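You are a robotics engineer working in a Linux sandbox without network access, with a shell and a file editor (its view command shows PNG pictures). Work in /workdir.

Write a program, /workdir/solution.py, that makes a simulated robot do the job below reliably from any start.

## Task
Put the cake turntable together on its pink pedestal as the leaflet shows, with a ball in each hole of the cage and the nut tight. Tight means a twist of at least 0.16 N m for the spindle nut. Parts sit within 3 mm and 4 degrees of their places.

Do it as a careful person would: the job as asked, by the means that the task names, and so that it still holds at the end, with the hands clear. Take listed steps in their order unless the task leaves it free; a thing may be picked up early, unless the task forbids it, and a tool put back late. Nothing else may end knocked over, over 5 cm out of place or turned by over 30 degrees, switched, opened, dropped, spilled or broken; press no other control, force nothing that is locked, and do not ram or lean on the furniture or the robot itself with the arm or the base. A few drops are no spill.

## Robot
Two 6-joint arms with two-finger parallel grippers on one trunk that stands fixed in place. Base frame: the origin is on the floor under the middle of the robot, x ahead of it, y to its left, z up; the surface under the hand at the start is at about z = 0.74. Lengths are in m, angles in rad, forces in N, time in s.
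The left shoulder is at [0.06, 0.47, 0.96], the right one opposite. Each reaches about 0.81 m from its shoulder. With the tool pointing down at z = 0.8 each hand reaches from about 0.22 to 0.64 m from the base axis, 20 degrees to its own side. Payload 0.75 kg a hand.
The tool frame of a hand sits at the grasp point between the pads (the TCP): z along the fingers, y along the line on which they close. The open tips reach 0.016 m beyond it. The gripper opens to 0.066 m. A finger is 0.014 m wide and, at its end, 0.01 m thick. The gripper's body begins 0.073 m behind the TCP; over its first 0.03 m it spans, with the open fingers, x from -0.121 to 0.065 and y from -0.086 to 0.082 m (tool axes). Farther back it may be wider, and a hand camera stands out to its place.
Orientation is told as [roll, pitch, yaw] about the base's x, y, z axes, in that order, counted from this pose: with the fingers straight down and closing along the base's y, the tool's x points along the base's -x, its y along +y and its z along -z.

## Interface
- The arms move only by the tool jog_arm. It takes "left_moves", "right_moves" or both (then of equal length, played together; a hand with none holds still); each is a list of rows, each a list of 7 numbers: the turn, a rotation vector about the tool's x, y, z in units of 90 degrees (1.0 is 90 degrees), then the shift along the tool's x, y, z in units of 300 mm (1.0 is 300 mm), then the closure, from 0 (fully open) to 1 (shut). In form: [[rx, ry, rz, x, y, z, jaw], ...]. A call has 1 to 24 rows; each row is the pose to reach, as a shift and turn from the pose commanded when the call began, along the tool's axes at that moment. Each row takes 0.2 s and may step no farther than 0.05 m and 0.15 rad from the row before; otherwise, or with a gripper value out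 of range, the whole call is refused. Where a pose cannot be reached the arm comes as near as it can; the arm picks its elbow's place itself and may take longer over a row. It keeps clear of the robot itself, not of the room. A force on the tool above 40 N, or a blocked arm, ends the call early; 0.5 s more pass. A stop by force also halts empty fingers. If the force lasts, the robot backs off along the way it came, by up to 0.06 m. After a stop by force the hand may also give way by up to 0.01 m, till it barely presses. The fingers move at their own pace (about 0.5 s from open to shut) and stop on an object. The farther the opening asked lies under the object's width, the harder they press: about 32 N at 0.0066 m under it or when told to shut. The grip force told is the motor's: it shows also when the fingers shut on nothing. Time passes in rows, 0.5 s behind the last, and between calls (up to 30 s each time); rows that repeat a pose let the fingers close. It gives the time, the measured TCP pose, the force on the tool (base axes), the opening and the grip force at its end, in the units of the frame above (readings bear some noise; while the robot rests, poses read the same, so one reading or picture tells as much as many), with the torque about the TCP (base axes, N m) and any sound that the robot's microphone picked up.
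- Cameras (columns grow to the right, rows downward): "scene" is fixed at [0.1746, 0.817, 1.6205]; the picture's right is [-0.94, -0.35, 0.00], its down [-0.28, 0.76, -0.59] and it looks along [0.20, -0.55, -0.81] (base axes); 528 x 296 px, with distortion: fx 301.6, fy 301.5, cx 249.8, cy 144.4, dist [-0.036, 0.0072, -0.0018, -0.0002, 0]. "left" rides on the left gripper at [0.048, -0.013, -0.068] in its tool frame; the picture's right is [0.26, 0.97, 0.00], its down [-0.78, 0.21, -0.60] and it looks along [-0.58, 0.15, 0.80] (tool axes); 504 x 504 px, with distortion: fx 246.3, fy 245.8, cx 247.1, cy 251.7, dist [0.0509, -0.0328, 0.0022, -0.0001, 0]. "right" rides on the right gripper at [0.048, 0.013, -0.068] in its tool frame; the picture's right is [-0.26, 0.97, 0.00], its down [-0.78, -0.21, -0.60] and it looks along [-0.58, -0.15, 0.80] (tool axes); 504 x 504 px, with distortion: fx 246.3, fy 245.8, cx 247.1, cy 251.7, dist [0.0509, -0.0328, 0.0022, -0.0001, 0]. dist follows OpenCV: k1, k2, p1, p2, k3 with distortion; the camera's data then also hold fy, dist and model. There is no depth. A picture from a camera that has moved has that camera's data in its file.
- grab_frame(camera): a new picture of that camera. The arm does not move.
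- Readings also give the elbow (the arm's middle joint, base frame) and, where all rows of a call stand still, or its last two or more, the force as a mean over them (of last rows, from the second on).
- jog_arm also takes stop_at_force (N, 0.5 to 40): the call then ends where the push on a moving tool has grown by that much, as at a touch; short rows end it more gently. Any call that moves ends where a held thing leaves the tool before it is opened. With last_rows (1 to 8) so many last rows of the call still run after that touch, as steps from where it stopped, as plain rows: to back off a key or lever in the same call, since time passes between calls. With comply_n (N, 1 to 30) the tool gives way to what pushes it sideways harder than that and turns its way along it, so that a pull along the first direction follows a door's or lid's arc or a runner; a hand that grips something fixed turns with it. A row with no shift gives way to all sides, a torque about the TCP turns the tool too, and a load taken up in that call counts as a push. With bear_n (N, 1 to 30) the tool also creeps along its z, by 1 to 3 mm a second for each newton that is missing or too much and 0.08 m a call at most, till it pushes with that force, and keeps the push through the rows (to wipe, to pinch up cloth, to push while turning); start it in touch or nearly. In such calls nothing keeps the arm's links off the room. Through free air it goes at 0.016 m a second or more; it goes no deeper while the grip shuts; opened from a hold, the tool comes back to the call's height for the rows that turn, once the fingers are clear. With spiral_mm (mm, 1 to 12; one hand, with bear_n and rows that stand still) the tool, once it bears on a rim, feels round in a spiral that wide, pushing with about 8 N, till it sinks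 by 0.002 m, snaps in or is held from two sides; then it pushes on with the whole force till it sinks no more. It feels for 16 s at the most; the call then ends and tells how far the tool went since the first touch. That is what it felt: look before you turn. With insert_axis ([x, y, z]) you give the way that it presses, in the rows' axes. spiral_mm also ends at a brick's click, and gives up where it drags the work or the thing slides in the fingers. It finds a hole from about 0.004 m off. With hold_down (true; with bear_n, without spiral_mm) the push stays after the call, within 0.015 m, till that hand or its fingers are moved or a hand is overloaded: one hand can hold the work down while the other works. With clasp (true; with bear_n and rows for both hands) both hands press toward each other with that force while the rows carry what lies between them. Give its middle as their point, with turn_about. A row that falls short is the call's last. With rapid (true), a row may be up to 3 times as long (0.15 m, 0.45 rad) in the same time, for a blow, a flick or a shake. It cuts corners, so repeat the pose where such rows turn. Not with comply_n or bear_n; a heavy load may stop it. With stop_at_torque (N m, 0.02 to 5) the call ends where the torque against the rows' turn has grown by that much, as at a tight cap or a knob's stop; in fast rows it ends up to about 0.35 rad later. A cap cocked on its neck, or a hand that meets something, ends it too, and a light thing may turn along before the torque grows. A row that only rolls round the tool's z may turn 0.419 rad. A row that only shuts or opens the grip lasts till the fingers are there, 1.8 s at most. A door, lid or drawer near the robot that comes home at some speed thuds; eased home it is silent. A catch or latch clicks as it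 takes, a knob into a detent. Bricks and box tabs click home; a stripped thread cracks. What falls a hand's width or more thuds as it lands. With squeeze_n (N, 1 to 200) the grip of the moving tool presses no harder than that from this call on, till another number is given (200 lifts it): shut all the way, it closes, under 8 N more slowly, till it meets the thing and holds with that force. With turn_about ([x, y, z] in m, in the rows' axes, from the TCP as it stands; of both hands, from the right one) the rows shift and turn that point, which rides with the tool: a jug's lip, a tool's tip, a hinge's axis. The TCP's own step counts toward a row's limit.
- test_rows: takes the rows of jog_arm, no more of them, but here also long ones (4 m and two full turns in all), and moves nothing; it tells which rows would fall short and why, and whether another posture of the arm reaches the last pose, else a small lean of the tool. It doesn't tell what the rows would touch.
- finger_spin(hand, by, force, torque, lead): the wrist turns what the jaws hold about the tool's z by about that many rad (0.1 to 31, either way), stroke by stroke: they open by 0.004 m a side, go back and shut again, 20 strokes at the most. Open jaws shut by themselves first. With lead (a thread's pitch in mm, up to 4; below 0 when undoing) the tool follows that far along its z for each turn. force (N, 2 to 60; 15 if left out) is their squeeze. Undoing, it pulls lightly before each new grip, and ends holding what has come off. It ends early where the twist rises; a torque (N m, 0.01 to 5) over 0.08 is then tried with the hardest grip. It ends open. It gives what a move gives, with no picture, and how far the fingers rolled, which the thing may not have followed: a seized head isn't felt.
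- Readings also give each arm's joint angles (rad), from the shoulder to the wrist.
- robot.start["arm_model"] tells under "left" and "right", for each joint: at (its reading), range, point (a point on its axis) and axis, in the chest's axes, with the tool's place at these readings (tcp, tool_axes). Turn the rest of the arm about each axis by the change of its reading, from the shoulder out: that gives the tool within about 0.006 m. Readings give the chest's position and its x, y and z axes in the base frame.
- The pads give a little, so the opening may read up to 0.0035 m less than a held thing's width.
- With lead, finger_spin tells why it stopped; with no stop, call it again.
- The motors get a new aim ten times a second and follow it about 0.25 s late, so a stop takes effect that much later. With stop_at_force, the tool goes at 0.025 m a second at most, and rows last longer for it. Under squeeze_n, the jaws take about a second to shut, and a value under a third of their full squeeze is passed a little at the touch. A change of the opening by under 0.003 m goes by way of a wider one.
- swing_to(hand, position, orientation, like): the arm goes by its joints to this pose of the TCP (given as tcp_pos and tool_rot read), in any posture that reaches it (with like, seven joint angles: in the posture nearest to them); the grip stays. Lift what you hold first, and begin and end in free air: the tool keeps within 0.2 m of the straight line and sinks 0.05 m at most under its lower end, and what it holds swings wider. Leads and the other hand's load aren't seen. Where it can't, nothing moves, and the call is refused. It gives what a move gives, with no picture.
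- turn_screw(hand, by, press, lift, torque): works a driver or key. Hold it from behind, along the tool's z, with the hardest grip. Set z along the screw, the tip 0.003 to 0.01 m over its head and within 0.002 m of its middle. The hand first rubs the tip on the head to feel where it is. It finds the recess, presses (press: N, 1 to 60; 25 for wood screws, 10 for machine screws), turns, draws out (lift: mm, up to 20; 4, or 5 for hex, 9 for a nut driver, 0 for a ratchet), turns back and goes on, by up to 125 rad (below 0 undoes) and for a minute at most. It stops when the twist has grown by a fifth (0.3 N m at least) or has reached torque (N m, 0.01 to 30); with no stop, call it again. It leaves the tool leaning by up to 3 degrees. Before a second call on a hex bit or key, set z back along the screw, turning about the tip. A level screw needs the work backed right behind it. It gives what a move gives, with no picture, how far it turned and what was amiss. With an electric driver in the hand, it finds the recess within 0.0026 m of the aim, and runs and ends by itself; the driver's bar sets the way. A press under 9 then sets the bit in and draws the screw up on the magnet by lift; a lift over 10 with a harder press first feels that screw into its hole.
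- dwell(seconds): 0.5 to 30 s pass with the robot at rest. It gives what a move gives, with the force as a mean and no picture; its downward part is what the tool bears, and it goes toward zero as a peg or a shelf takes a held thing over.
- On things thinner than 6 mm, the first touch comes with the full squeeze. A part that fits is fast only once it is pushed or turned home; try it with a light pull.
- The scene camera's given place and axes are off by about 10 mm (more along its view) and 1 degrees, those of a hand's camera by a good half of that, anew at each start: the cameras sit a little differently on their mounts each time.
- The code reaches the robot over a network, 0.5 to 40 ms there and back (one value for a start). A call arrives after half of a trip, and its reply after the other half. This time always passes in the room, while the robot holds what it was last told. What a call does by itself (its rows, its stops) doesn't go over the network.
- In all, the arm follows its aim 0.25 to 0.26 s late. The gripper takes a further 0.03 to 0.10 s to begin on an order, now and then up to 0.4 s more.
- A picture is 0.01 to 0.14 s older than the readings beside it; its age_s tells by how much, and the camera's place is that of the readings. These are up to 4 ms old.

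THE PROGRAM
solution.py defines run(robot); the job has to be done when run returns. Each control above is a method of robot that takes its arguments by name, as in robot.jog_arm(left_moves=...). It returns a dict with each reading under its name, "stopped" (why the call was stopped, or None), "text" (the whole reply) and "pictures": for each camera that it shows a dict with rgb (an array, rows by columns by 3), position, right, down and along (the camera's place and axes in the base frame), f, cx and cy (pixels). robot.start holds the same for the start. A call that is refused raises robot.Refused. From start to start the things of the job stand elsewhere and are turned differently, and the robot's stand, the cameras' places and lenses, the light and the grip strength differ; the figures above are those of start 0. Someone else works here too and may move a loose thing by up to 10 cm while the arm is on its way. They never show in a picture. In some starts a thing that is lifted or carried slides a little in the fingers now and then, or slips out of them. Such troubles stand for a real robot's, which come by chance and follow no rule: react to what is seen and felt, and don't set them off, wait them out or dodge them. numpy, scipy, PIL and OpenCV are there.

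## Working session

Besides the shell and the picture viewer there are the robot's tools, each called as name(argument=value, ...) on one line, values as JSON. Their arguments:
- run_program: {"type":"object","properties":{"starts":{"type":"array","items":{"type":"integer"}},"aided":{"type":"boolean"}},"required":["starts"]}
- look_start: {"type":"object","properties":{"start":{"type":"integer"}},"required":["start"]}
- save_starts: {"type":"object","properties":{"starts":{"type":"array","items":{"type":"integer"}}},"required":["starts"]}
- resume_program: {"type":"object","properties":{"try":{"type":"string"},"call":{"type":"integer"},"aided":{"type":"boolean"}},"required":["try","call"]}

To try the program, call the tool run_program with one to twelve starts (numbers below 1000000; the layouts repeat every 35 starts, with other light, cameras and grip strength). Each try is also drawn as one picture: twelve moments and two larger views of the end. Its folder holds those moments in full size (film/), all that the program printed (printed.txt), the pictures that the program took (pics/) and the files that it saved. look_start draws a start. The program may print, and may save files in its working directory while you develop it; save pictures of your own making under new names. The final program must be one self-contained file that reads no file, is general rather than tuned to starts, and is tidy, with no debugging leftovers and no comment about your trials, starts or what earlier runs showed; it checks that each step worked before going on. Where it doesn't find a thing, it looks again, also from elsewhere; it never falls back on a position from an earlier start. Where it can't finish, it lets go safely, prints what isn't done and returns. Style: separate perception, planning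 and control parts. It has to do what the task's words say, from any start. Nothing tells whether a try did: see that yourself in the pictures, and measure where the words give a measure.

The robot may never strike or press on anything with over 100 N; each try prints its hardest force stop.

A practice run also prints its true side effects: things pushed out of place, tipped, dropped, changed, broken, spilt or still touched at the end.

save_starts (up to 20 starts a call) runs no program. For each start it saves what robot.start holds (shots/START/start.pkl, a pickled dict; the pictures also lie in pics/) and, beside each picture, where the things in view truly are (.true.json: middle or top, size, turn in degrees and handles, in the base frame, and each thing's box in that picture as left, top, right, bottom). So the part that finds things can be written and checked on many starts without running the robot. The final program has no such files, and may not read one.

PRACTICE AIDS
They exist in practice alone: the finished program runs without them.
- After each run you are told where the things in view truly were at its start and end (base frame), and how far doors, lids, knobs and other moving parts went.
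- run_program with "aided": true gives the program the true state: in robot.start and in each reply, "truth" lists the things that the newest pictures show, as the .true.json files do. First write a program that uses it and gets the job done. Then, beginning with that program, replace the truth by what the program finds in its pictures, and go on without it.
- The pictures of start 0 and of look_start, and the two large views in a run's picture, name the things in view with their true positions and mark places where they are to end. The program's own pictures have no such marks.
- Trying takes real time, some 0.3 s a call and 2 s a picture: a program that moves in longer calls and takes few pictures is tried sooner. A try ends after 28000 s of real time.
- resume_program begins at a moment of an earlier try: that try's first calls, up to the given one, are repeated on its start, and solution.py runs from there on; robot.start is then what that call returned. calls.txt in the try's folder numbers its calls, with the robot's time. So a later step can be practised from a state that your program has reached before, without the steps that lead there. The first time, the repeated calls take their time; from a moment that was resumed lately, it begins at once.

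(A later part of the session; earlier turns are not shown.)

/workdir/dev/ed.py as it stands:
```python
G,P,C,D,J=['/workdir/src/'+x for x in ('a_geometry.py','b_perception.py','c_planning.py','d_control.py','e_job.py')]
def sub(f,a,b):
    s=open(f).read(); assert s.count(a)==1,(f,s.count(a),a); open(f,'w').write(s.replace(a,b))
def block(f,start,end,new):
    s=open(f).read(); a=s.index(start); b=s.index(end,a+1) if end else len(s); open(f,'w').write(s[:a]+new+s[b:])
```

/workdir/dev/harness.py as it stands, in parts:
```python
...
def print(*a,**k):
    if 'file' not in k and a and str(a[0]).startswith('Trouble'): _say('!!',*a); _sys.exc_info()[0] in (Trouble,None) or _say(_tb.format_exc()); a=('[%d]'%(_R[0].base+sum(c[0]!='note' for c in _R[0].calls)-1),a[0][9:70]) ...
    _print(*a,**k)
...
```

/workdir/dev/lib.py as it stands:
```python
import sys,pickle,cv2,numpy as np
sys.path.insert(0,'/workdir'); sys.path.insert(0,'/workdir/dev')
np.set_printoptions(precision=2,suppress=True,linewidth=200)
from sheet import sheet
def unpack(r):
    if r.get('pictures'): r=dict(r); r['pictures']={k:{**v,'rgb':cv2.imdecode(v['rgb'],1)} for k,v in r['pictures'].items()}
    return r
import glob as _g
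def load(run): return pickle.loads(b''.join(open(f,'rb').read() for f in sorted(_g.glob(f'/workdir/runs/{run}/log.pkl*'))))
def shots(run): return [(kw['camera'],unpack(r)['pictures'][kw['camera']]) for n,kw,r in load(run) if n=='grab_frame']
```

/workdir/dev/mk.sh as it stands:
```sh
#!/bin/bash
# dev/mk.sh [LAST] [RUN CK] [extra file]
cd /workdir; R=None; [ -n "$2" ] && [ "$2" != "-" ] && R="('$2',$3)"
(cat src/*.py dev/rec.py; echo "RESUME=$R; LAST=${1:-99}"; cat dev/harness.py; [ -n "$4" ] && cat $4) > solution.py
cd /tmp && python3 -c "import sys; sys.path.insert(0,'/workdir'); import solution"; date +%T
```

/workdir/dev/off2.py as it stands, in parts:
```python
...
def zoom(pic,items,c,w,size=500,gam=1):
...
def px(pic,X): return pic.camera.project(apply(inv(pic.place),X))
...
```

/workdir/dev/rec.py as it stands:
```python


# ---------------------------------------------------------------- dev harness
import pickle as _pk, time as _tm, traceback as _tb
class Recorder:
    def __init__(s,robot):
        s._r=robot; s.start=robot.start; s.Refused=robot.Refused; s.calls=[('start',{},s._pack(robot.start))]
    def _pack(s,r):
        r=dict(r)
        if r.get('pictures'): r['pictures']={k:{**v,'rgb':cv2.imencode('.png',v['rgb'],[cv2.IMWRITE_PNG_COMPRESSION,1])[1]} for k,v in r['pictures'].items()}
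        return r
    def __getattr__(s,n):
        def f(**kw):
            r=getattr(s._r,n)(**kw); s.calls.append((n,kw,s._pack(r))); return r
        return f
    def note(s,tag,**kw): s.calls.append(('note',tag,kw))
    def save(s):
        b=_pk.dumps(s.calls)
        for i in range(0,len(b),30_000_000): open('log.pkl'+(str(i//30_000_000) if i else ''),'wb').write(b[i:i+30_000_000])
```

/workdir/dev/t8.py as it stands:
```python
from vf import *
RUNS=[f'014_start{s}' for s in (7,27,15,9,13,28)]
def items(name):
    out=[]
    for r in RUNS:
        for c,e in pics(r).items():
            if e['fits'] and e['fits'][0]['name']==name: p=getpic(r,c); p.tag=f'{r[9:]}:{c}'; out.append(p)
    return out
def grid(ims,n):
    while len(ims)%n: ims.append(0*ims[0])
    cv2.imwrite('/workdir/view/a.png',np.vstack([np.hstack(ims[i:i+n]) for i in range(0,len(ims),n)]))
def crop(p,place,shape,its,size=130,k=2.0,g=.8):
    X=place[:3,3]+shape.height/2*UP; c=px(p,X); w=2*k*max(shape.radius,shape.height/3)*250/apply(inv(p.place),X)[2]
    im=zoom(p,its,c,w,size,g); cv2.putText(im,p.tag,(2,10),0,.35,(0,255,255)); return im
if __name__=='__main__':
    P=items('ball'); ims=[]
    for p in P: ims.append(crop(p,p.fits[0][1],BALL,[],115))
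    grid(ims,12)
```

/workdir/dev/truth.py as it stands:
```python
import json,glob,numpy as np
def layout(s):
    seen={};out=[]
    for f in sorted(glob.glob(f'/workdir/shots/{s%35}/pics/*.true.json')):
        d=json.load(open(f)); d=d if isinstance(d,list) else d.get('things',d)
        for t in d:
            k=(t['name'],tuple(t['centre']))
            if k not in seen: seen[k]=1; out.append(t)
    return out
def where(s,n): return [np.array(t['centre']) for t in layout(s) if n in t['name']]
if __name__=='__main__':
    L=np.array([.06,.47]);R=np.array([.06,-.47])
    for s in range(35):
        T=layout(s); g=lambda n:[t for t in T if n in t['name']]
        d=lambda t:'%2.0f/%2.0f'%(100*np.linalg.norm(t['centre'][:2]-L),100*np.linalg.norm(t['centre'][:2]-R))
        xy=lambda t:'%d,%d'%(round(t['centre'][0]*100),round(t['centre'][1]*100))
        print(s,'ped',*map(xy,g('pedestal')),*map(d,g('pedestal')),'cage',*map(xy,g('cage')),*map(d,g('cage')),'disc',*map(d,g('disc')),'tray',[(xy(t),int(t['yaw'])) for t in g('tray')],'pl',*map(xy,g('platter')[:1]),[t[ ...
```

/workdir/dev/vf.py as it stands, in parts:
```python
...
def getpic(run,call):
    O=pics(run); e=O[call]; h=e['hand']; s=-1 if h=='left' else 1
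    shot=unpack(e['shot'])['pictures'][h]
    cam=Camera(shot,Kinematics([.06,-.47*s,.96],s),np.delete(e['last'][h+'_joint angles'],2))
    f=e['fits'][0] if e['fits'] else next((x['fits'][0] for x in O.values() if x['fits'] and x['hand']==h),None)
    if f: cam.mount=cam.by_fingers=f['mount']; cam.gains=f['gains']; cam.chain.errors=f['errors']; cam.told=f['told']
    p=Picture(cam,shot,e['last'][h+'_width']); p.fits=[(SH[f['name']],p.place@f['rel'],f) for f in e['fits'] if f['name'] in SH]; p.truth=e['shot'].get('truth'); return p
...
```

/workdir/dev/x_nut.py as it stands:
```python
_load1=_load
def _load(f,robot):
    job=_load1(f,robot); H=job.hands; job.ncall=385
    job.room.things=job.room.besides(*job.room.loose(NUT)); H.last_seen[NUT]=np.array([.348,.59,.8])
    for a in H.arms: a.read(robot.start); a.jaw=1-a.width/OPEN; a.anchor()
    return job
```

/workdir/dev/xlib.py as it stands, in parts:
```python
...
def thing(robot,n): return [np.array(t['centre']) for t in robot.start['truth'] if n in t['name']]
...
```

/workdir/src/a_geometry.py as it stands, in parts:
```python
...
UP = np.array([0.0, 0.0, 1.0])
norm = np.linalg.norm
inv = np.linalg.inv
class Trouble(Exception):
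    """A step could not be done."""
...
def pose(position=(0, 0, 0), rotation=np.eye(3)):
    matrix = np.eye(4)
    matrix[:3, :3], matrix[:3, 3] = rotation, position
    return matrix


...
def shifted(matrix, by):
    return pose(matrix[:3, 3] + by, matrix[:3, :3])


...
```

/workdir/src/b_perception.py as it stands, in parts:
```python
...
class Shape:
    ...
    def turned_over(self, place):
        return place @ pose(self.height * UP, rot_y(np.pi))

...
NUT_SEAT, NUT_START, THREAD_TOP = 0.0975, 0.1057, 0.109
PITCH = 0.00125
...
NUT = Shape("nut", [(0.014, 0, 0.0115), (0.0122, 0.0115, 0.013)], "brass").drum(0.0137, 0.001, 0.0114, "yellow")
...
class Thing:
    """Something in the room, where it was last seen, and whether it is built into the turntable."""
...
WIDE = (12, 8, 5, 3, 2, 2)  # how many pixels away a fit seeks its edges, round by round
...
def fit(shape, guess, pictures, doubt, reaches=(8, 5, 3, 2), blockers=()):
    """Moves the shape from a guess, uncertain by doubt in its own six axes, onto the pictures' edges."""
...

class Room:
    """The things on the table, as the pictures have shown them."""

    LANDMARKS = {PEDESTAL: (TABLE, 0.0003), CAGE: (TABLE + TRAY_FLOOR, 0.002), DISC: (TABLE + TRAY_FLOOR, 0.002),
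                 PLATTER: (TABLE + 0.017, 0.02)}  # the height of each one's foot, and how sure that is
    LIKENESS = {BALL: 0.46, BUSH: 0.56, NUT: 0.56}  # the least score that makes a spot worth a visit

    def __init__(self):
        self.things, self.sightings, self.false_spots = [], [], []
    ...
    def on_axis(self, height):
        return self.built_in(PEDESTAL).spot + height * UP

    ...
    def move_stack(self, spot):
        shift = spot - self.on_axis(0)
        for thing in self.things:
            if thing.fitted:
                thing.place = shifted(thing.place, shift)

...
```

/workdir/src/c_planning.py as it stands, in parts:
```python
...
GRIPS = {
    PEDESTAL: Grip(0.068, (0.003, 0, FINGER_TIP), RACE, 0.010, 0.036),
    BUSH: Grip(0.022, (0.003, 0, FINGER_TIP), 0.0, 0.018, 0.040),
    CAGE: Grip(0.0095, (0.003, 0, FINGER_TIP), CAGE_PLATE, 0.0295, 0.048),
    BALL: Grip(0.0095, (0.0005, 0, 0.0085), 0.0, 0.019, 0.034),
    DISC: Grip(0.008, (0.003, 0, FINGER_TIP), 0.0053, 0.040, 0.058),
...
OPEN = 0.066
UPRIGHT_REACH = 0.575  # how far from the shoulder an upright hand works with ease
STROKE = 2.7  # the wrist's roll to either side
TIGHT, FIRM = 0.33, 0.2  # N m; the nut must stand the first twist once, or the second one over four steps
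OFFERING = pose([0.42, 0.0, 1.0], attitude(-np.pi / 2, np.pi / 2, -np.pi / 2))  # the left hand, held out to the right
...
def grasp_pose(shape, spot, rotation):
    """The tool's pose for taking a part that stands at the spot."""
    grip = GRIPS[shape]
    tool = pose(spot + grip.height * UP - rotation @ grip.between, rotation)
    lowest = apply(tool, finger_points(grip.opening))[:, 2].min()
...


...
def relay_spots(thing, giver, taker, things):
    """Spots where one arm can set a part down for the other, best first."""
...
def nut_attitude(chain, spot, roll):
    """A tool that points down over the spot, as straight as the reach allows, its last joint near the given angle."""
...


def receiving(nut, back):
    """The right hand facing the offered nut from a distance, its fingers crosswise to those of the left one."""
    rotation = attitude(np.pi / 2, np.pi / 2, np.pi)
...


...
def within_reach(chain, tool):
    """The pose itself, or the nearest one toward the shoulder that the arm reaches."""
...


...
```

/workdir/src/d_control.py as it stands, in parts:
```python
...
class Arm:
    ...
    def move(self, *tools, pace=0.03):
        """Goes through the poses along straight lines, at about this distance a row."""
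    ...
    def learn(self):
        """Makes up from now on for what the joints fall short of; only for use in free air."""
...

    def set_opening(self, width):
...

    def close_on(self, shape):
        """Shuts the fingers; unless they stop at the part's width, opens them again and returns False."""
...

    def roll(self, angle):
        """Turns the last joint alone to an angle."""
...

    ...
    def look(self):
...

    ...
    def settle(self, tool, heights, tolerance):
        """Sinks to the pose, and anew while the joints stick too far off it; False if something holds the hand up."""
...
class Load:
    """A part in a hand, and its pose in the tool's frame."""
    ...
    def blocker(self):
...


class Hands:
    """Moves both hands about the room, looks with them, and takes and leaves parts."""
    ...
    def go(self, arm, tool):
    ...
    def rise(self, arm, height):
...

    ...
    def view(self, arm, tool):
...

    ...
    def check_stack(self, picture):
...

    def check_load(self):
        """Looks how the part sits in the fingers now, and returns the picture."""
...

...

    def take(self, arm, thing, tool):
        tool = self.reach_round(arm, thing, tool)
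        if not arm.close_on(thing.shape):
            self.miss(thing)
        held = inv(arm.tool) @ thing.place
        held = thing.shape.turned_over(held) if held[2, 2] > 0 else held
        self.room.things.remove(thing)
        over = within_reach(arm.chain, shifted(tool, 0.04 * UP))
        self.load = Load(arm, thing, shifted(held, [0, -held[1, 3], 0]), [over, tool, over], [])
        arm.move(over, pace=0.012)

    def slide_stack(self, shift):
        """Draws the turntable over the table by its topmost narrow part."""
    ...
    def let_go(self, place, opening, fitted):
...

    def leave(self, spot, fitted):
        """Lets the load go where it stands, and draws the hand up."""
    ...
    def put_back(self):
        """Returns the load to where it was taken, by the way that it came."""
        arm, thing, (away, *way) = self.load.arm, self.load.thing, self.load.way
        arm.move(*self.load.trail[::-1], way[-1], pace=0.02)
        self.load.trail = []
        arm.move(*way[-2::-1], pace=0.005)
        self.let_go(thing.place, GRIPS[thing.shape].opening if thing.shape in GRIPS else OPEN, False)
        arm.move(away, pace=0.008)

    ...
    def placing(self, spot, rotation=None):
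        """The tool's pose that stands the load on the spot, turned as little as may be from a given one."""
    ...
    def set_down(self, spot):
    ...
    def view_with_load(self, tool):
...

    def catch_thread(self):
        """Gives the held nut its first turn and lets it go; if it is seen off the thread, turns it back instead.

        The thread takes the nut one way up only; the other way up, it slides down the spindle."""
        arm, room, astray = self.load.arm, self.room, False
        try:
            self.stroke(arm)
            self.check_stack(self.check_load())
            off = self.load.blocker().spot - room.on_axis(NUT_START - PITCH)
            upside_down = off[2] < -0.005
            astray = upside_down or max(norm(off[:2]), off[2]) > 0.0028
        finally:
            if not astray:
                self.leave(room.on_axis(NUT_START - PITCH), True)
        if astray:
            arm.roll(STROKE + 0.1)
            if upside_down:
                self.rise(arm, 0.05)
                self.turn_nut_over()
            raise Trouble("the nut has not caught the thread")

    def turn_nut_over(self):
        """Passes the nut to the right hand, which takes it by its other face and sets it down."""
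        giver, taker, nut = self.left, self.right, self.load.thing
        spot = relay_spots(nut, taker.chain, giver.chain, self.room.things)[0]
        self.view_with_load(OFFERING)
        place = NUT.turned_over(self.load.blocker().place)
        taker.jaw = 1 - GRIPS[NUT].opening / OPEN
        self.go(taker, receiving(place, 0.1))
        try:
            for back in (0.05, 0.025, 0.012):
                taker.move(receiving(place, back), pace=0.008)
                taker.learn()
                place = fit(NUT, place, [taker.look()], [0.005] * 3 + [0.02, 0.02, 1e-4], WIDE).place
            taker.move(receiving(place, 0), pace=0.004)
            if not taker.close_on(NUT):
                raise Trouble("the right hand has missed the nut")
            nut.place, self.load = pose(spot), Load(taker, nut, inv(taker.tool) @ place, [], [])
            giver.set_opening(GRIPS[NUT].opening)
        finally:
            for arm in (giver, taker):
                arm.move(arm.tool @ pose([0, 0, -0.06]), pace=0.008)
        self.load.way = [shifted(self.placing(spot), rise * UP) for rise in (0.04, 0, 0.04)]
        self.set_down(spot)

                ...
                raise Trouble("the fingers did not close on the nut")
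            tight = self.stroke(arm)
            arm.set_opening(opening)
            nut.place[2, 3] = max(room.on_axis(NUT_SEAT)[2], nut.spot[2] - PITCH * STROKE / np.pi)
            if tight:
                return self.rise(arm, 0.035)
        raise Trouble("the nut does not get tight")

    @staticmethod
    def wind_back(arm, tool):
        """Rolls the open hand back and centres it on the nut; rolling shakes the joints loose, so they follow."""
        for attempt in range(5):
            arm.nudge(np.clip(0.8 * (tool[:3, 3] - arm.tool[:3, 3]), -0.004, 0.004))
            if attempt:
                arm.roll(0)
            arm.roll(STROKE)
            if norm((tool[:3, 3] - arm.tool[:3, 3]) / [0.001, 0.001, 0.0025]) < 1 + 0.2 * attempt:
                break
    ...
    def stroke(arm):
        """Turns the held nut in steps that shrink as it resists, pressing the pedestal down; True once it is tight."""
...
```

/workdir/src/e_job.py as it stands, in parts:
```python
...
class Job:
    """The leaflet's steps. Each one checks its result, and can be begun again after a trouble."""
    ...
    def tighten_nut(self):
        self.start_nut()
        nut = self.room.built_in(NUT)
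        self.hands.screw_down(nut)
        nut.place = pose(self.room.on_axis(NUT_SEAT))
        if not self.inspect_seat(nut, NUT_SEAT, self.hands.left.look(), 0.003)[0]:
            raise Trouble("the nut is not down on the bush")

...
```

View /workdir/view/a.png

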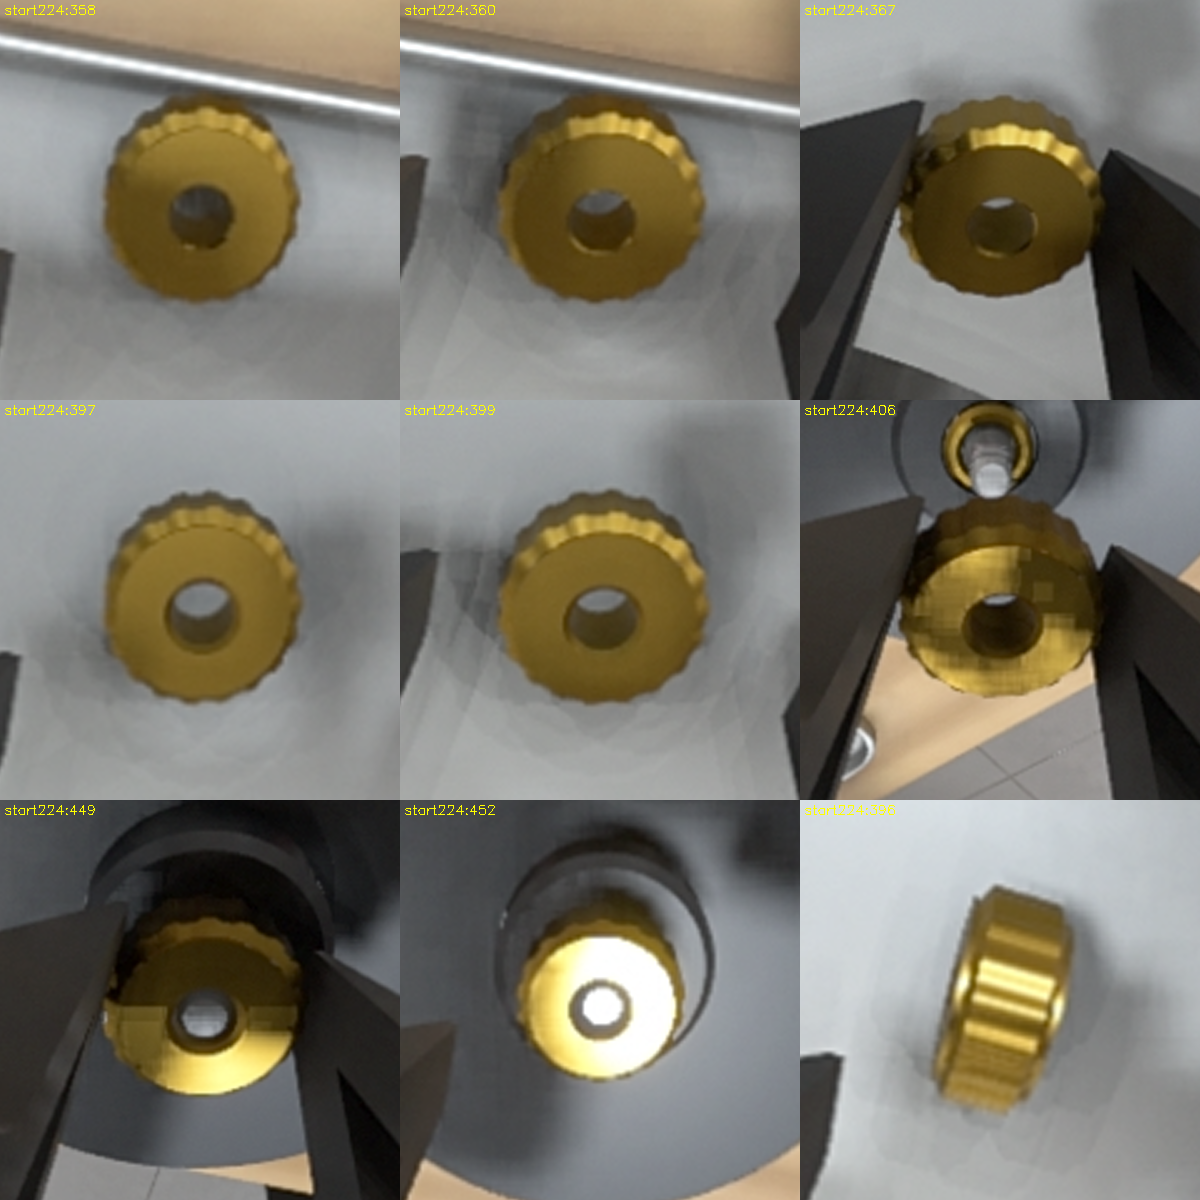

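```bash
cd /workdir; export OMP_NUM_THREADS=1 OPENBLAS_NUM_THREADS=1; grep -l "does not get tight" runs/*/dev.txt; cat > /tmp/e1.py <<'EOF'
from ed import *
sub(C,'''STROKE = 2.7  # the wrist's roll to either side
''','''STROKE, STROKES = 2.7, 12  # the wrist's roll to either side, and more strokes than the thread can take
''')
block(D,'''    def catch_thread(self):''','''    @staticmethod
    def wind_back''','''    def catch_thread(self):
        """Gives the held nut its first turn and lets it go; if it is seen off the thread, turns it back instead."""
        arm, room, astray = self.load.arm, self.room, False
        try:
            self.stroke(arm)
            self.check_stack(self.check_load())
            off = self.load.blocker().spot - room.on_axis(NUT_START - PITCH)
            astray = max(norm(off[:2]), off[2]) > 0.0028
        finally:
            if not astray:
                self.leave(room.on_axis(NUT_START - PITCH), True)
        if astray:
            arm.roll(STROKE + 0.1)
            raise Trouble("the nut has not caught the thread")

    def screw_down(self, nut):
        """Turns the nut stroke by stroke till it stands the twist; False if it turns without end."""
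        arm, room, opening, tight = self.left, self.room, GRIPS[NUT].opening, False
        rotation = nut_attitude(arm.chain, nut.spot, -STROKE)
        arm.jaw = 1 - opening / OPEN
        self.check_stack(self.view(arm, shifted(grasp_pose(NUT, nut.spot, rotation), 0.025 * UP)))
        arm.settle(grasp_pose(NUT, nut.spot, rotation), [0.014, 0.006, 0.002], 0.002)
        for _ in range(STROKES):
            self.check_stack(arm.look())
            self.wind_back(arm, grasp_pose(NUT, nut.spot, rotation))
            if not arm.close_on(NUT):
                raise Trouble("the fingers did not close on the nut")
            tight = self.stroke(arm)
            arm.set_opening(opening)
            nut.place[2, 3] = max(room.on_axis(NUT_SEAT)[2], nut.spot[2] - PITCH * STROKE / np.pi)
            if tight:
                break
        self.rise(arm, 0.035)
        return tight

    def lift_off(self, nut):
        """Takes the nut off the spindle, unless a light pull shows that the thread holds it."""
        arm, room, level = self.left, self.room, self.room.on_axis(0)[2]
        tool = grasp_pose(NUT, nut.spot, nut_attitude(arm.chain, nut.spot, 0))
        self.take(arm, nut, tool, 0.01)
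        self.check_stack(self.check_load())
        if room.on_axis(0)[2] > level + 0.004:
            arm.move(tool, pace=0.002)
            room.move_stack(np.r_[room.on_axis(0)[:2], level])
            self.leave(room.on_axis(NUT_SEAT), True)
            raise Trouble("the nut does not get tight")
        self.rise(arm, 0.04)

    def turn_over(self, nut):
        """Passes the nut to the right hand, which takes it by its other face and sets it down."""
        giver, taker = self.left, self.right
        spot = relay_spots(nut, taker.chain, giver.chain, self.room.things)[0]
        self.view_with_load(OFFERING)
        place = NUT.turned_over(self.load.blocker().place)
        taker.jaw = 1 - GRIPS[NUT].opening / OPEN
        self.go(taker, receiving(place, 0.1))
        try:
            for back in (0.05, 0.025, 0.012):
                taker.move(receiving(place, back), pace=0.008)
                taker.learn()
                place = fit(NUT, place, [taker.look()], [0.005] * 3 + [0.02, 0.02, 1e-4], WIDE).place
            taker.move(receiving(place, 0), pace=0.004)
            if not taker.close_on(NUT):
                raise Trouble("the right hand has missed the nut")
            nut.place, self.load = pose(spot), Load(taker, nut, inv(taker.tool) @ place, [], [])
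            self.load.way = [shifted(self.placing(spot), rise * UP) for rise in (0.04, 0, 0.04)]
            giver.set_opening(GRIPS[NUT].opening)
        finally:
            for arm in (giver, taker):
                arm.move(arm.tool @ pose([0, 0, -0.06]), pace=0.008)
        self.set_down(spot)

''')
sub(D,'''    def take(self, arm, thing, tool):''','''    def take(self, arm, thing, tool, lift=0.04):''')
sub(D,'''        arm.move(over, pace=0.012)

    def slide_stack''','''        arm.move(within_reach(arm.chain, shifted(tool, lift * UP)), pace=0.3 * lift)

    def slide_stack''')
sub(D,'''        self.let_go(thing.place, GRIPS[thing.shape].opening if thing.shape in GRIPS else OPEN, False)''','''        self.let_go(thing.place, GRIPS[thing.shape].opening if thing.shape in GRIPS else OPEN, thing.fitted)''')
sub(D,'''            nut.place, self.load = pose(spot), Load(taker, nut, inv(taker.tool) @ place, [], [])''','''            self.load = Load(taker, Thing(NUT, pose(spot)), inv(taker.tool) @ place, [], [])''')
sub(J,'''        self.hands.screw_down(nut)
''','''        if not self.hands.screw_down(nut):  # the thread takes the nut one way up only
            self.hands.lift_off(nut)
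            self.hands.turn_over(nut)
            raise Trouble("the nut was upside down")
''')
EOF
PYTHONPATH=dev:$PYTHONPATH python3 /tmp/e1.py; cat >> dev/x_nut.py <<'EOF'
STROKES=2; Job.ATTEMPTS=3
_to=Hands.turn_over
def _to2(s,n):
    global STROKES
    _to(s,n); STROKES=12
Hands.turn_over=_to2
EOF
dev/mk.sh 14 037_start224 12 dev/x_nut.py
```

```text
runs/021_start0/dev.txt
runs/038_start224/dev.txt
runs/039_start224/dev.txt
00:14:10
```

resume_program(try="037_start224", call=387)

```text
start 224: the program ran to its end; ended at 1290 s after 436 calls; force stops 0; side effects: none; picture: runs/040_start224/film.png
truly, at the start (base frame, m): turntable pedestal middle [0.4, 0.291, 0.794], turned -169.0 degrees; brass bush middle [0.576, 0.292, 0.761], turned -58.0 degrees; ball cage middle [0.38, 0.01, 0.753], turned -90.0 degrees; steel ball middle [0.595, -0.132, 0.753], turned -63.0 degrees; steel ball middle [0.358, -0.131, 0.753], turned -93.0 degrees; steel ball middle [0.31, -0.166, 0.753], turned 21.0 degrees; steel ball middle [0.317, 0.152, 0.749], turned 17.0 degrees; steel ball middle [0.359, -0.226, 0.749], turned 6.0 degrees; bearing disc middle [0.54, 0.01, 0.754], turned -90.0 degrees; turntable platter middle [0.491, 0.584, 0.789], turned -87.0 degrees; spindle nut middle [0.293, 0.592, 0.75], turned 11.0 degrees; bearing tray middle [0.46, -0.045, 0.746], turned -90.0 degrees; turntable leaflet middle [0.745, 0.322, 0.873], turned -89.0 degrees
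truly, at the end (base frame, m): turntable pedestal middle [0.402, 0.29, 0.794], turned -169.0 degrees; ball cage middle [0.403, 0.29, 0.804], turned -69.0 degrees; bearing disc middle [0.403, 0.289, 0.824], turned -36.0 degrees; turntable platter middle [0.491, 0.584, 0.789], turned -87.0 degrees; spindle nut middle [0.402, 0.29, 0.844], turned 52.0 degrees; platter tray middle [0.446, 0.581, 0.772], turned -87.0 degrees; turntable leaflet middle [0.745, 0.322, 0.873], turned -89.0 degrees; bearing tray middle [0.462, -0.046, 0.746], turned -90.0 degrees
[560] the nut was upside down. ok 13
```

```bash
cd /workdir; awk '/STEP 13/,/!!/' runs/040_start224/dev.txt | grep -v " roll \|nudge" | cut -c1-170 | tail -62
```

```text
442 STEP 13 tightening the nut
443   l move [398.5, 292.5, 888.9] lean 0.00 miss [-0.4, -0.8, 0.9] w 44.1 
444   fit turntable [398.4, 292.4, 740.9] moved [-0.1, -0.2, -0.3] tilt [-0.6, -1.2] 0.97 96
445   l move [398.4, 292.2, 877.6] lean 0.00 miss [-0.7, 0.2, -0.2] w 44.1 
446   l move [398.4, 292.2, 869.6] lean 0.00 miss [-0.8, 0.2, -1.2] w 44.1 
447   l move [398.4, 292.2, 865.6] lean 0.00 miss [1.8, -1.2, 0.4] w 44.1 
448   l move [398.4, 292.2, 881.6] lean 0.00 miss [-1.4, 0.1, 1.3] w 44.1 
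449   l move [398.4, 292.2, 871.6] lean 0.00 miss [0.2, -0.7, 0.5] w 44.1 
450   l move [398.4, 292.2, 865.6] lean 0.00 miss [-1.1, -0.1, 0.8] w 44.1 
451   fit turntable [398.5, 292.5, 741.0] moved [0.1, 0.2, 0.1] tilt [-1.1, -2.5] 0.949 74
460   l jaw 0 w 26.1 32.7 
488   l jaw 0.044 w 44.3 0.1 
489   fit turntable [398.8, 292.5, 741.0] moved [0.4, 0.3, 0.0] tilt [-2.7, -2.0] 0.909 70
495   l jaw 0 w 26.8 33.5 
522   l jaw 0.044 w 44.5 0.1 
523   l move [401.9, 290.5, 900.5] lean 0.00 miss [-1.1, -0.1, -0.0] w 44.5 
525   l move [398.5, 292.3, 916.5] lean 0.00 miss [0.4, 0.3, 1.2] w 44.5 
526   fit turntable [398.8, 291.9, 740.8] moved [0.3, -0.3, -0.2] tilt [-4.4, -5.2] 0.966 112
527   l move [398.4, 291.4, 886.3] lean 0.00 miss [1.1, 0.4, 1.0] w 44.5 
528   fit turntable [398.7, 292.1, 741.0] moved [0.3, 0.7, 0.1] tilt [-3.3, -4.4] 0.957 90
529   l move [398.3, 291.7, 869.8] lean 0.00 miss [-1.0, 0.3, -1.2] w 44.5 
530   l move [398.3, 291.7, 861.5] lean 0.00 miss [-0.3, 0.1, -0.6] w 44.5 
531   l jaw 0 w 26.4 32.9 
532   l move [398.3, 291.7, 871.5] lean 0.00 miss [-0.7, 0.6, -0.2] w 26.4 
533   fit nut [395.1, 292.6, 850.3] moved [-2.2, -0.2, -2.8] tilt [2.4, -15.9] 0.579 22
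533   held nut [1.9, -1.2, 20.5] [-3.4, -11.9, -999.9] at [395.1, 292.6, 850.3] [2.4, -15.9]
533   fit turntable [398.9, 292.0, 740.9] moved [0.5, 0.3, -0.0] tilt [-3.6, -4.0] 0.95 76
534   l move [398.3, 291.7, 911.5] lean 0.00 miss [-1.4, 1.0, -1.1] w 26.4 
536   l move [420.0, 0.0, 1000.0] lean 1.57 miss [0.7, 0.7, -2.4] w 26.4 
537   fit nut [420.6, -19.5, 997.5] moved [1.9, -0.1, -0.4] tilt [-15.8, 998.4] 0.595 22
537   held nut [0.0, -0.8, 20.6] [11.6, -43.9, -999.0] at [420.6, -19.5, 997.5] [-15.8, 998.4]
539   r move [420.6, -125.1, 998.7] lean 1.57 miss [1.2, 0.6, -2.4] w 44.1 
540   r move [420.6, -75.1, 998.7] lean 1.57 miss [0.8, -2.4, -1.4] w 44.1 
541   fit nut [420.8, -8.0, 999.6] moved [0.3, -1.1, 0.7] tilt [16.4, -998.5] 0.312 15
542   r move [420.9, -51.2, 999.4] lean 1.57 miss [1.5, -0.2, -1.5] w 44.1 
543   fit nut [420.3, -12.2, 1000.3] moved [-0.5, -4.2, 0.7] tilt [13.2, -998.5] 0.333 16
544   r move [420.4, -42.4, 1000.2] lean 1.57 miss [0.4, 0.4, -0.4] w 44.1 
545   fit nut [417.8, -13.4, 1000.6] moved [-2.5, -1.2, 0.3] tilt [11.3, -998.4] 0.333 16
546   r move [417.8, -31.6, 1000.4] lean 1.57 miss [0.1, -0.3, 0.6] w 44.1 
547   r jaw 0 w 25.9 33.2 
548   l jaw 0.044 w 44.2 0.1 
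549   l move [419.9, 59.9, 995.1] lean 1.56 miss [0.5, -0.2, -1.3] w 44.2 
550   r move [421.1, -92.9, 1000.5] lean 1.57 miss [-1.0, 0.5, 1.8] w 25.9 
552   l move [320.0, 500.0, 970.0] lean 0.00 miss [-1.1, -0.2, 1.0] w 44.2 
554   r move [336.8, 1.6, 798.5] lean 0.06 miss [0.3, -1.5, 0.6] w 25.9 
555   fit nut [339.0, 0.4, 780.7] moved [-0.6, 0.7, 0.7] tilt [-17.7, -9.9] 0.275 11
555   held nut NONE
556   r move [336.8, 1.6, 775.5] lean 0.06 miss [-0.1, 0.3, 1.5] w 25.9 
557   r move [336.8, 1.6, 767.5] lean 0.06 miss [-1.1, -1.5, -1.7] w 25.9 
558   r move [336.8, 1.6, 762.5] lean 0.06 miss [-1.4, -2.0, -0.5] w 25.9 
559   r jaw 0.044 w 44.3 0.1 
560   r move [336.8, 1.6, 807.5] lean 0.06 miss [-3.1, -1.9, -3.2] w 44.3 
560 !! Trouble: the nut was upside down.
```

```bash
cd /workdir/dev; export OMP_NUM_THREADS=1 OPENBLAS_NUM_THREADS=1; head -1 ../runs/040_start224/dev.txt; SZ=380 NC=4 python3 vf.py 040_start224:543:200 040_start224:545:200 040_start224:547:200 040_start224:557:200 2>&1 | tail -3
```

```text
387 STEP 12 starting the nut
```

View /workdir/view/a.png

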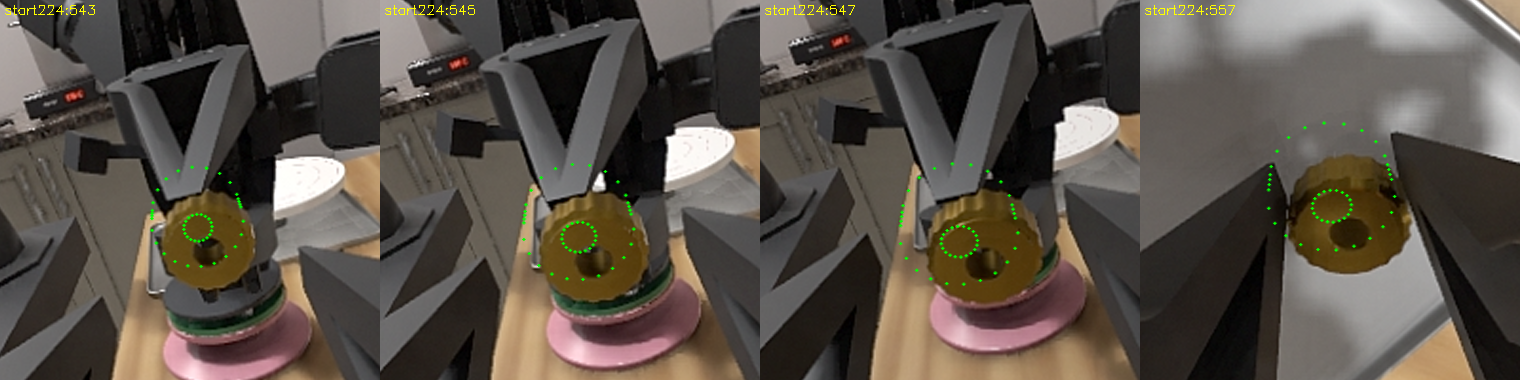

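```bash
cd /workdir; export OMP_NUM_THREADS=1 OPENBLAS_NUM_THREADS=1; cat > /tmp/e1.py <<'EOF'
from ed import *
sub(P,'''class Room:''','''def fit_offered(place, picture):
    """The pose of the nut in the other hand; the two arms may disagree on it by a centimetre."""
    fits = [fit(NUT, place @ pose([x, y, 0]), [picture], [0.004] * 3 + [0.02, 0.02, 1e-4])
            for x, y in itertools.product(0.004 * np.arange(-2, 3), repeat=2)]
    return max(fits, key=lambda found: found.count).place


class Room:''')
sub(D,'''fit(NUT, place, [taker.look()], [0.005] * 3 + [0.02, 0.02, 1e-4], WIDE).place''','''fit_offered(place, taker.look())''')
sub(D,'''            self.load = Load(taker, Thing(NUT, pose(spot)), inv(taker.tool) @ place, [], [])
''','''            held = inv(taker.tool) @ place
            self.load = Load(taker, Thing(NUT, pose(spot)), shifted(held, [0, -held[1, 3], 0]), [], [])
''')
EOF
PYTHONPATH=dev:$PYTHONPATH python3 /tmp/e1.py; cd dev; head -12 off2.py; cat > /tmp/t1.py <<'EOF'
import sys; sys.path.insert(0,'/workdir/dev')
from vf import *
ims=[]; place=None
for c in (543,545,547):
    p=getpic('040_start224',c)
    if place is None: place=p.place@p.fits[0][2]['guess']
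    place=fit_offered(place,p); f=fit(NUT,place,[p],[1e-5]*6,(2,)); print(place[:3,3],f.count,f.share)
    ims.append(zoom(p,[(NUT,place,(0,255,0))],px(p,place[:3,3]),200,380,.8))
cv2.imwrite('/workdir/view/a.png',np.hstack(ims))
EOF
python3 /tmp/t1.py
```

```text
from lib import *
import time,importlib,glob
from truth import layout,where
exec(''.join(open(f).read() for f in sorted(glob.glob('/workdir/src/[abc]_*.py'))))
def setup(run):
    L=load(run); st=unpack(L[0][2]); cams={}; P=[]
    for h,s in(('left',-1),('right',1)):
        cams[h]=Camera(st['pictures'][h],Kinematics([.06,-.47*s,.96],s),np.delete(st[h+'_joint angles'],2))
    last=st
    for n,kw,r in L[1:]:
        if n=='note': continue
        if n=='grab_frame': h=kw['camera']; p=Picture(cams[h],unpack(r)['pictures'][h],last[h+'_width']); p.hand=h; p.truth=r.get('truth'); P.append(p)
[ 0.42 -0.01  0.99] 36 0.75
[ 0.42 -0.02  0.99] 34 0.7083333333333334
[ 0.42 -0.01  0.99] 29 0.6041666666666666
```

View /workdir/view/a.png

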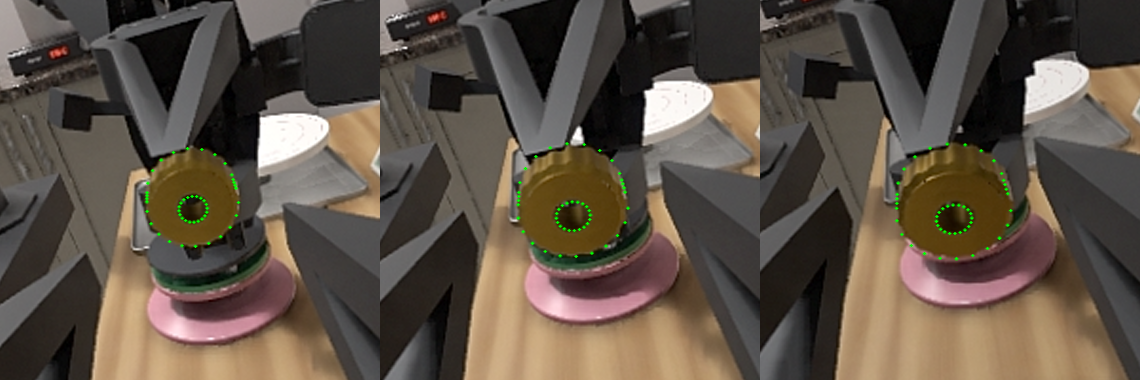

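```bash
cd /workdir; grep "STEP\|!!" runs/037_start222/dev.txt | head -20; echo 'Job.ATTEMPTS=5' > dev/x_few.py; dev/mk.sh 11 037_start222 4 dev/x_few.py
```

```text
0 STEP 0 finding the parts
40 STEP 1 bringing the pedestal within reach
40 STEP 2 the bush
52 !! Trouble: the pedestal is not where it was.
73 !! Trouble: the left arm stopped short (stopped in row 3 (left hand): the held thing left the tool; the commanded pose is now the measured one).
126 STEP 3 the cage
159 STEP 4 ball 1
 r 0.06 r 0.03 r 0.01 r 0.01 r 0.03 r 0.08161 !! Trouble: no hand can bring the ball.
 r 0.06 r 0.03 r 0.01 r 0.01 r 0.03 r 0.08163 !! Trouble: no hand can bring the ball.
 r 0.07 r 0.02 r 0.01 r 0.01 r 0.03 r 0.07165 !! Trouble: no hand can bring the ball.
 r 0.06 r 0.03 r 0.01 r 0.01 r 0.03 r 0.08167 !! Trouble: no hand can bring the ball.
 r 0.06 r 0.03 r 0.01 r 0.01 r 0.03 r 0.08169 !! Trouble: no hand can bring the ball.
 r 0.05 r 0.02 r 0.0 r 0.01 r 0.03 r 0.08171 !! Trouble: no hand can bring the ball.
 r 0.06 r 0.02 r 0.01 r 0.01 r 0.03 r 0.07173 !! Trouble: no hand can bring the ball.
 r 0.05 r 0.04 r 0.0 r 0.01 r 0.03 r 0.09175 !! Trouble: no hand can bring the ball.
00:27:32
```

resume_program(try="037_start222", call=159)

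```text
start 222: the program ran to its end; ended at 485 s after 56 calls; force stops 0; side effects: tt cage is still touched; picture: runs/041_start222/film.png
truly, at the start (base frame, m): turntable pedestal middle [0.432, 0.143, 0.794], turned -25.0 degrees; brass bush middle [0.584, 0.254, 0.761], turned 16.0 degrees; ball cage middle [0.43, -0.09, 0.753], turned -90.0 degrees; steel ball middle [0.596, -0.354, 0.749], turned 112.0 degrees; steel ball middle [0.611, 0.054, 0.749], turned 125.0 degrees; steel ball middle [0.597, -0.265, 0.753], turned 21.0 degrees; steel ball middle [0.364, -0.323, 0.749], turned -153.0 degrees; steel ball middle [0.652, -0.24, 0.753], turned -134.0 degrees; steel ball middle [0.439, -0.181, 0.753], turned 81.0 degrees; bearing disc middle [0.59, -0.09, 0.754], turned -90.0 degrees; turntable platter middle [0.534, 0.513, 0.789], turned -91.0 degrees; spindle nut middle [0.391, 0.537, 0.75], turned 1.0 degrees; bearing tray middle [0.51, -0.145, 0.746], turned -90.0 degrees
truly, at the end (base frame, m): turntable pedestal middle [0.491, 0.148, 0.794], turned -23.0 degrees; brass bush middle [0.491, 0.148, 0.816], turned 8.0 degrees; ball cage middle [0.491, 0.149, 0.804], turned -103.0 degrees; steel ball middle [0.596, -0.354, 0.749], turned 112.0 degrees; steel ball middle [0.611, 0.054, 0.749], turned 125.0 degrees; steel ball middle [0.597, -0.265, 0.753], turned 21.0 degrees; steel ball middle [0.364, -0.323, 0.749], turned -153.0 degrees; steel ball middle [0.652, -0.24, 0.753], turned -134.0 degrees; steel ball middle [0.439, -0.181, 0.753], turned 81.0 degrees; bearing disc middle [0.59, -0.09, 0.754], turned -90.0 degrees; turntable platter middle [0.534, 0.513, 0.789], turned -91.0 degrees; turntable leaflet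 middle [0.792, 0.16, 0.873], turned -90.0 degrees; bearing tray middle [0.51, -0.145, 0.746], turned -90.0 degrees
[179] the fingers met something beside the ball. [188] the fingers met something beside the ball. [197] the fingers met something beside the ball. [206] the fingers met something beside the ball. [215] the fingers met something beside the ball. FAILED 4 ball 1
```

```bash
cd /workdir; cut -c1-170 runs/041_start222/dev.txt | head -42; cd dev; SZ=500 NC=3 python3 vf.py 041_start222:171 041_start222:175 041_start222:177 2>&1 | tail -1
```

```text
159 STEP 4 ball 1
160   l move [513.9, 134.1, 944.2] lean 0.07 miss [-0.6, 0.6, 1.5] w 47.9 
161   fit holes [520.7, 126.9, 793.8] moved [-1.6, -0.9, -0.7] tilt [1.6, 1.0] 0.502 108
161   fit holes [520.7, 127.0, 793.8] moved [-1.6, -0.8, -0.7] tilt [1.8, 2.1] 0.502 108
161   fit holes [520.7, 127.0, 793.8] moved [-1.6, -0.8, -0.7] tilt [1.6, 3.2] 0.498 107
161   fit holes [520.7, 127.0, 793.8] moved [-1.6, -0.9, -0.7] tilt [0.8, 2.8] 0.514 110
161   fit holes [520.7, 126.9, 794.0] moved [-1.6, -0.9, -0.5] tilt [4.3, 1.7] 0.879 189
161   fit holes [520.7, 126.9, 794.0] moved [-1.6, -0.9, -0.5] tilt [4.0, 1.1] 0.898 193
161   fit holes [520.7, 126.9, 794.0] moved [-1.6, -0.9, -0.5] tilt [4.2, 0.9] 0.898 193
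 r 0.07 r 0.03 r 0.0 r 0.01 r 0.03 r 0.09162   l move [522.1, 125.9, 895.4] lean 0.08 miss [2.1, -0.2, 2.5] w 39.8 
163   fit turntable [520.6, 126.9, 740.1] moved [-0.1, -0.1, 0.4] tilt [5.9, 3.2] 0.912 103
164   l move [522.6, 126.1, 865.8] lean 0.08 miss [0.2, 0.6, 1.0] w 39.8 
165   fit turntable [520.6, 126.9, 740.4] moved [-0.6, -0.3, 0.3] tilt [4.5, 3.1] 0.939 93
166   l move [522.4, 126.1, 843.4] lean 0.08 miss [0.3, -0.6, 1.9] w 39.8 
167   l move [522.4, 126.1, 832.1] lean 0.08 miss [0.1, -0.5, -0.5] w 39.8 
168   l jaw 0 w 16.9 32.7 
169   l move [483.5, 148.6, 832.1] lean 0.08 miss [9.5, -0.2, 6.2] w 16.9 
170   l move [493.0, 148.5, 838.2] lean 0.11 miss [0.1, -0.5, 0.0] w 16.9 
171   l jaw 0.04 w 39.8 0.0 
172   l move [493.0, 148.5, 918.2] lean 0.11 miss [0.5, 2.5, -2.0] w 39.8 
173   fit turntable [492.3, 147.6, 740.1] moved [0.9, -1.5, -0.3] tilt [9.3, -2.8] 0.935 116
174   l move [605.2, 56.7, 813.1] lean 0.56 miss [0.5, -0.3, 1.6] w 33.8 
176   l move [609.9, 56.1, 783.1] lean 0.56 miss [-0.3, -1.1, 2.0] w 33.8 
178   l move [608.4, 56.5, 766.8] lean 0.56 miss [2.0, -0.5, 5.3] w 33.8 
179   l move [608.4, 56.5, 758.6] lean 0.56 miss [4.6, -2.4, 13.3] w 33.8 
179 !! Trouble: the fingers met something beside the ball.
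180   l move [608.4, 56.5, 798.6] lean 0.56 miss [-0.5, 1.4, -5.5] w 33.8 
181   l move [493.2, 147.3, 944.4] lean 0.00 miss [-0.6, 1.1, -1.3] w 33.8 
182   fit holes [491.5, 148.5, 793.8] moved [-1.7, 1.2, -0.6] tilt [1.3, 3.1] 0.502 104
182   fit holes [491.5, 148.5, 793.7] moved [-1.7, 1.2, -0.7] tilt [-0.1, 2.3] 0.5 103
182   fit holes [491.6, 148.5, 794.0] moved [-1.6, 1.2, -0.4] tilt [3.3, 4.1] 0.862 181
182   fit holes [491.6, 148.5, 794.0] moved [-1.7, 1.2, -0.4] tilt [2.8, 3.8] 0.858 181
182   fit holes [491.6, 148.5, 794.0] moved [-1.6, 1.2, -0.4] tilt [2.3, 3.8] 0.858 181
182   fit holes [491.6, 148.5, 793.8] moved [-1.7, 1.2, -0.6] tilt [1.3, 2.7] 0.502 106
182   fit holes [491.5, 148.5, 793.8] moved [-1.7, 1.2, -0.6] tilt [-0.2, 3.9] 0.498 105
 r 0.05 r 0.03 r 0.01 r 0.01 r 0.02 r 0.07183   l move [608.4, 56.5, 813.1] lean 0.56 miss [0.8, -1.3, 4.1] w 33.8 
185   l move [609.2, 56.5, 783.1] lean 0.56 miss [-1.0, -0.8, -0.2] w 33.8 
187   l move [609.5, 56.1, 766.8] lean 0.56 miss [0.7, -2.6, 3.8] w 33.8 
188   l move [609.5, 56.1, 758.6] lean 0.56 miss [4.9, -3.4, 12.6] w 33.8 
188 !! Trouble: the fingers met something beside the ball.
189   l move [609.5, 56.1, 798.6] lean 0.56 miss [-2.3, 1.9, -8.0] w 33.8 
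190   l move [491.6, 148.5, 944.0] lean 0.00 miss [0.0, 0.8, -2.0] w 33.8 
KeyError: 171
```

```bash
cd /workdir; ls runs/041_start222 runs/041_start222/film; cat dev/off3.py | head -30
```

```text
runs/041_start222:
calls.txt
ck4.pkl
dev.txt
film
film.png
log.pkl
pics
printed.txt
solution.py

runs/041_start222/film:
00_0s.png
01_19s.png
02_52s.png
03_84s.png
04_131s.png
05_159s.png
06_200s.png
07_235s.png
08_276s.png
09_354s.png
10_432s.png
11_485s.png
from t8 import *
import pickle as _pk
exec(''.join(open(f).read() for f in sorted(glob.glob('/workdir/src/[de]_*.py'))))
def ck(run,k=1):
    class U(_pk.Unpickler):
        def persistent_load(s,i): return None if i=='robot' else SH[i[1:]] if i[0]=='S' else globals()[i[1:]]
    return U(open(f'/workdir/runs/{run}/ck{k}.pkl','rb')).load()
def frame(job,s,things=None):
    pl={t.shape.name:t.spot for t in things or job.room.things if t.shape in (PEDESTAL,CAGE,DISC)}
    A=np.array([where(s,n)[0][:2] for n in pl]); B=np.array([v[:2] for v in pl.values()]); a,b=A-A.mean(0),B-B.mean(0)
    th=np.arctan2((a[:,0]*b[:,1]-a[:,1]*b[:,0]).sum(),(a*b).sum()); R=rot_z(th); return pose(np.r_[B.mean(0),0]-R@np.r_[A.mean(0),0],R)
SURV=[(f'014_start{s}',s) for s in (7,27,15,9,13,28)]+[(f'012_start{s}',s) for s in (0,2,5,31)]
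```

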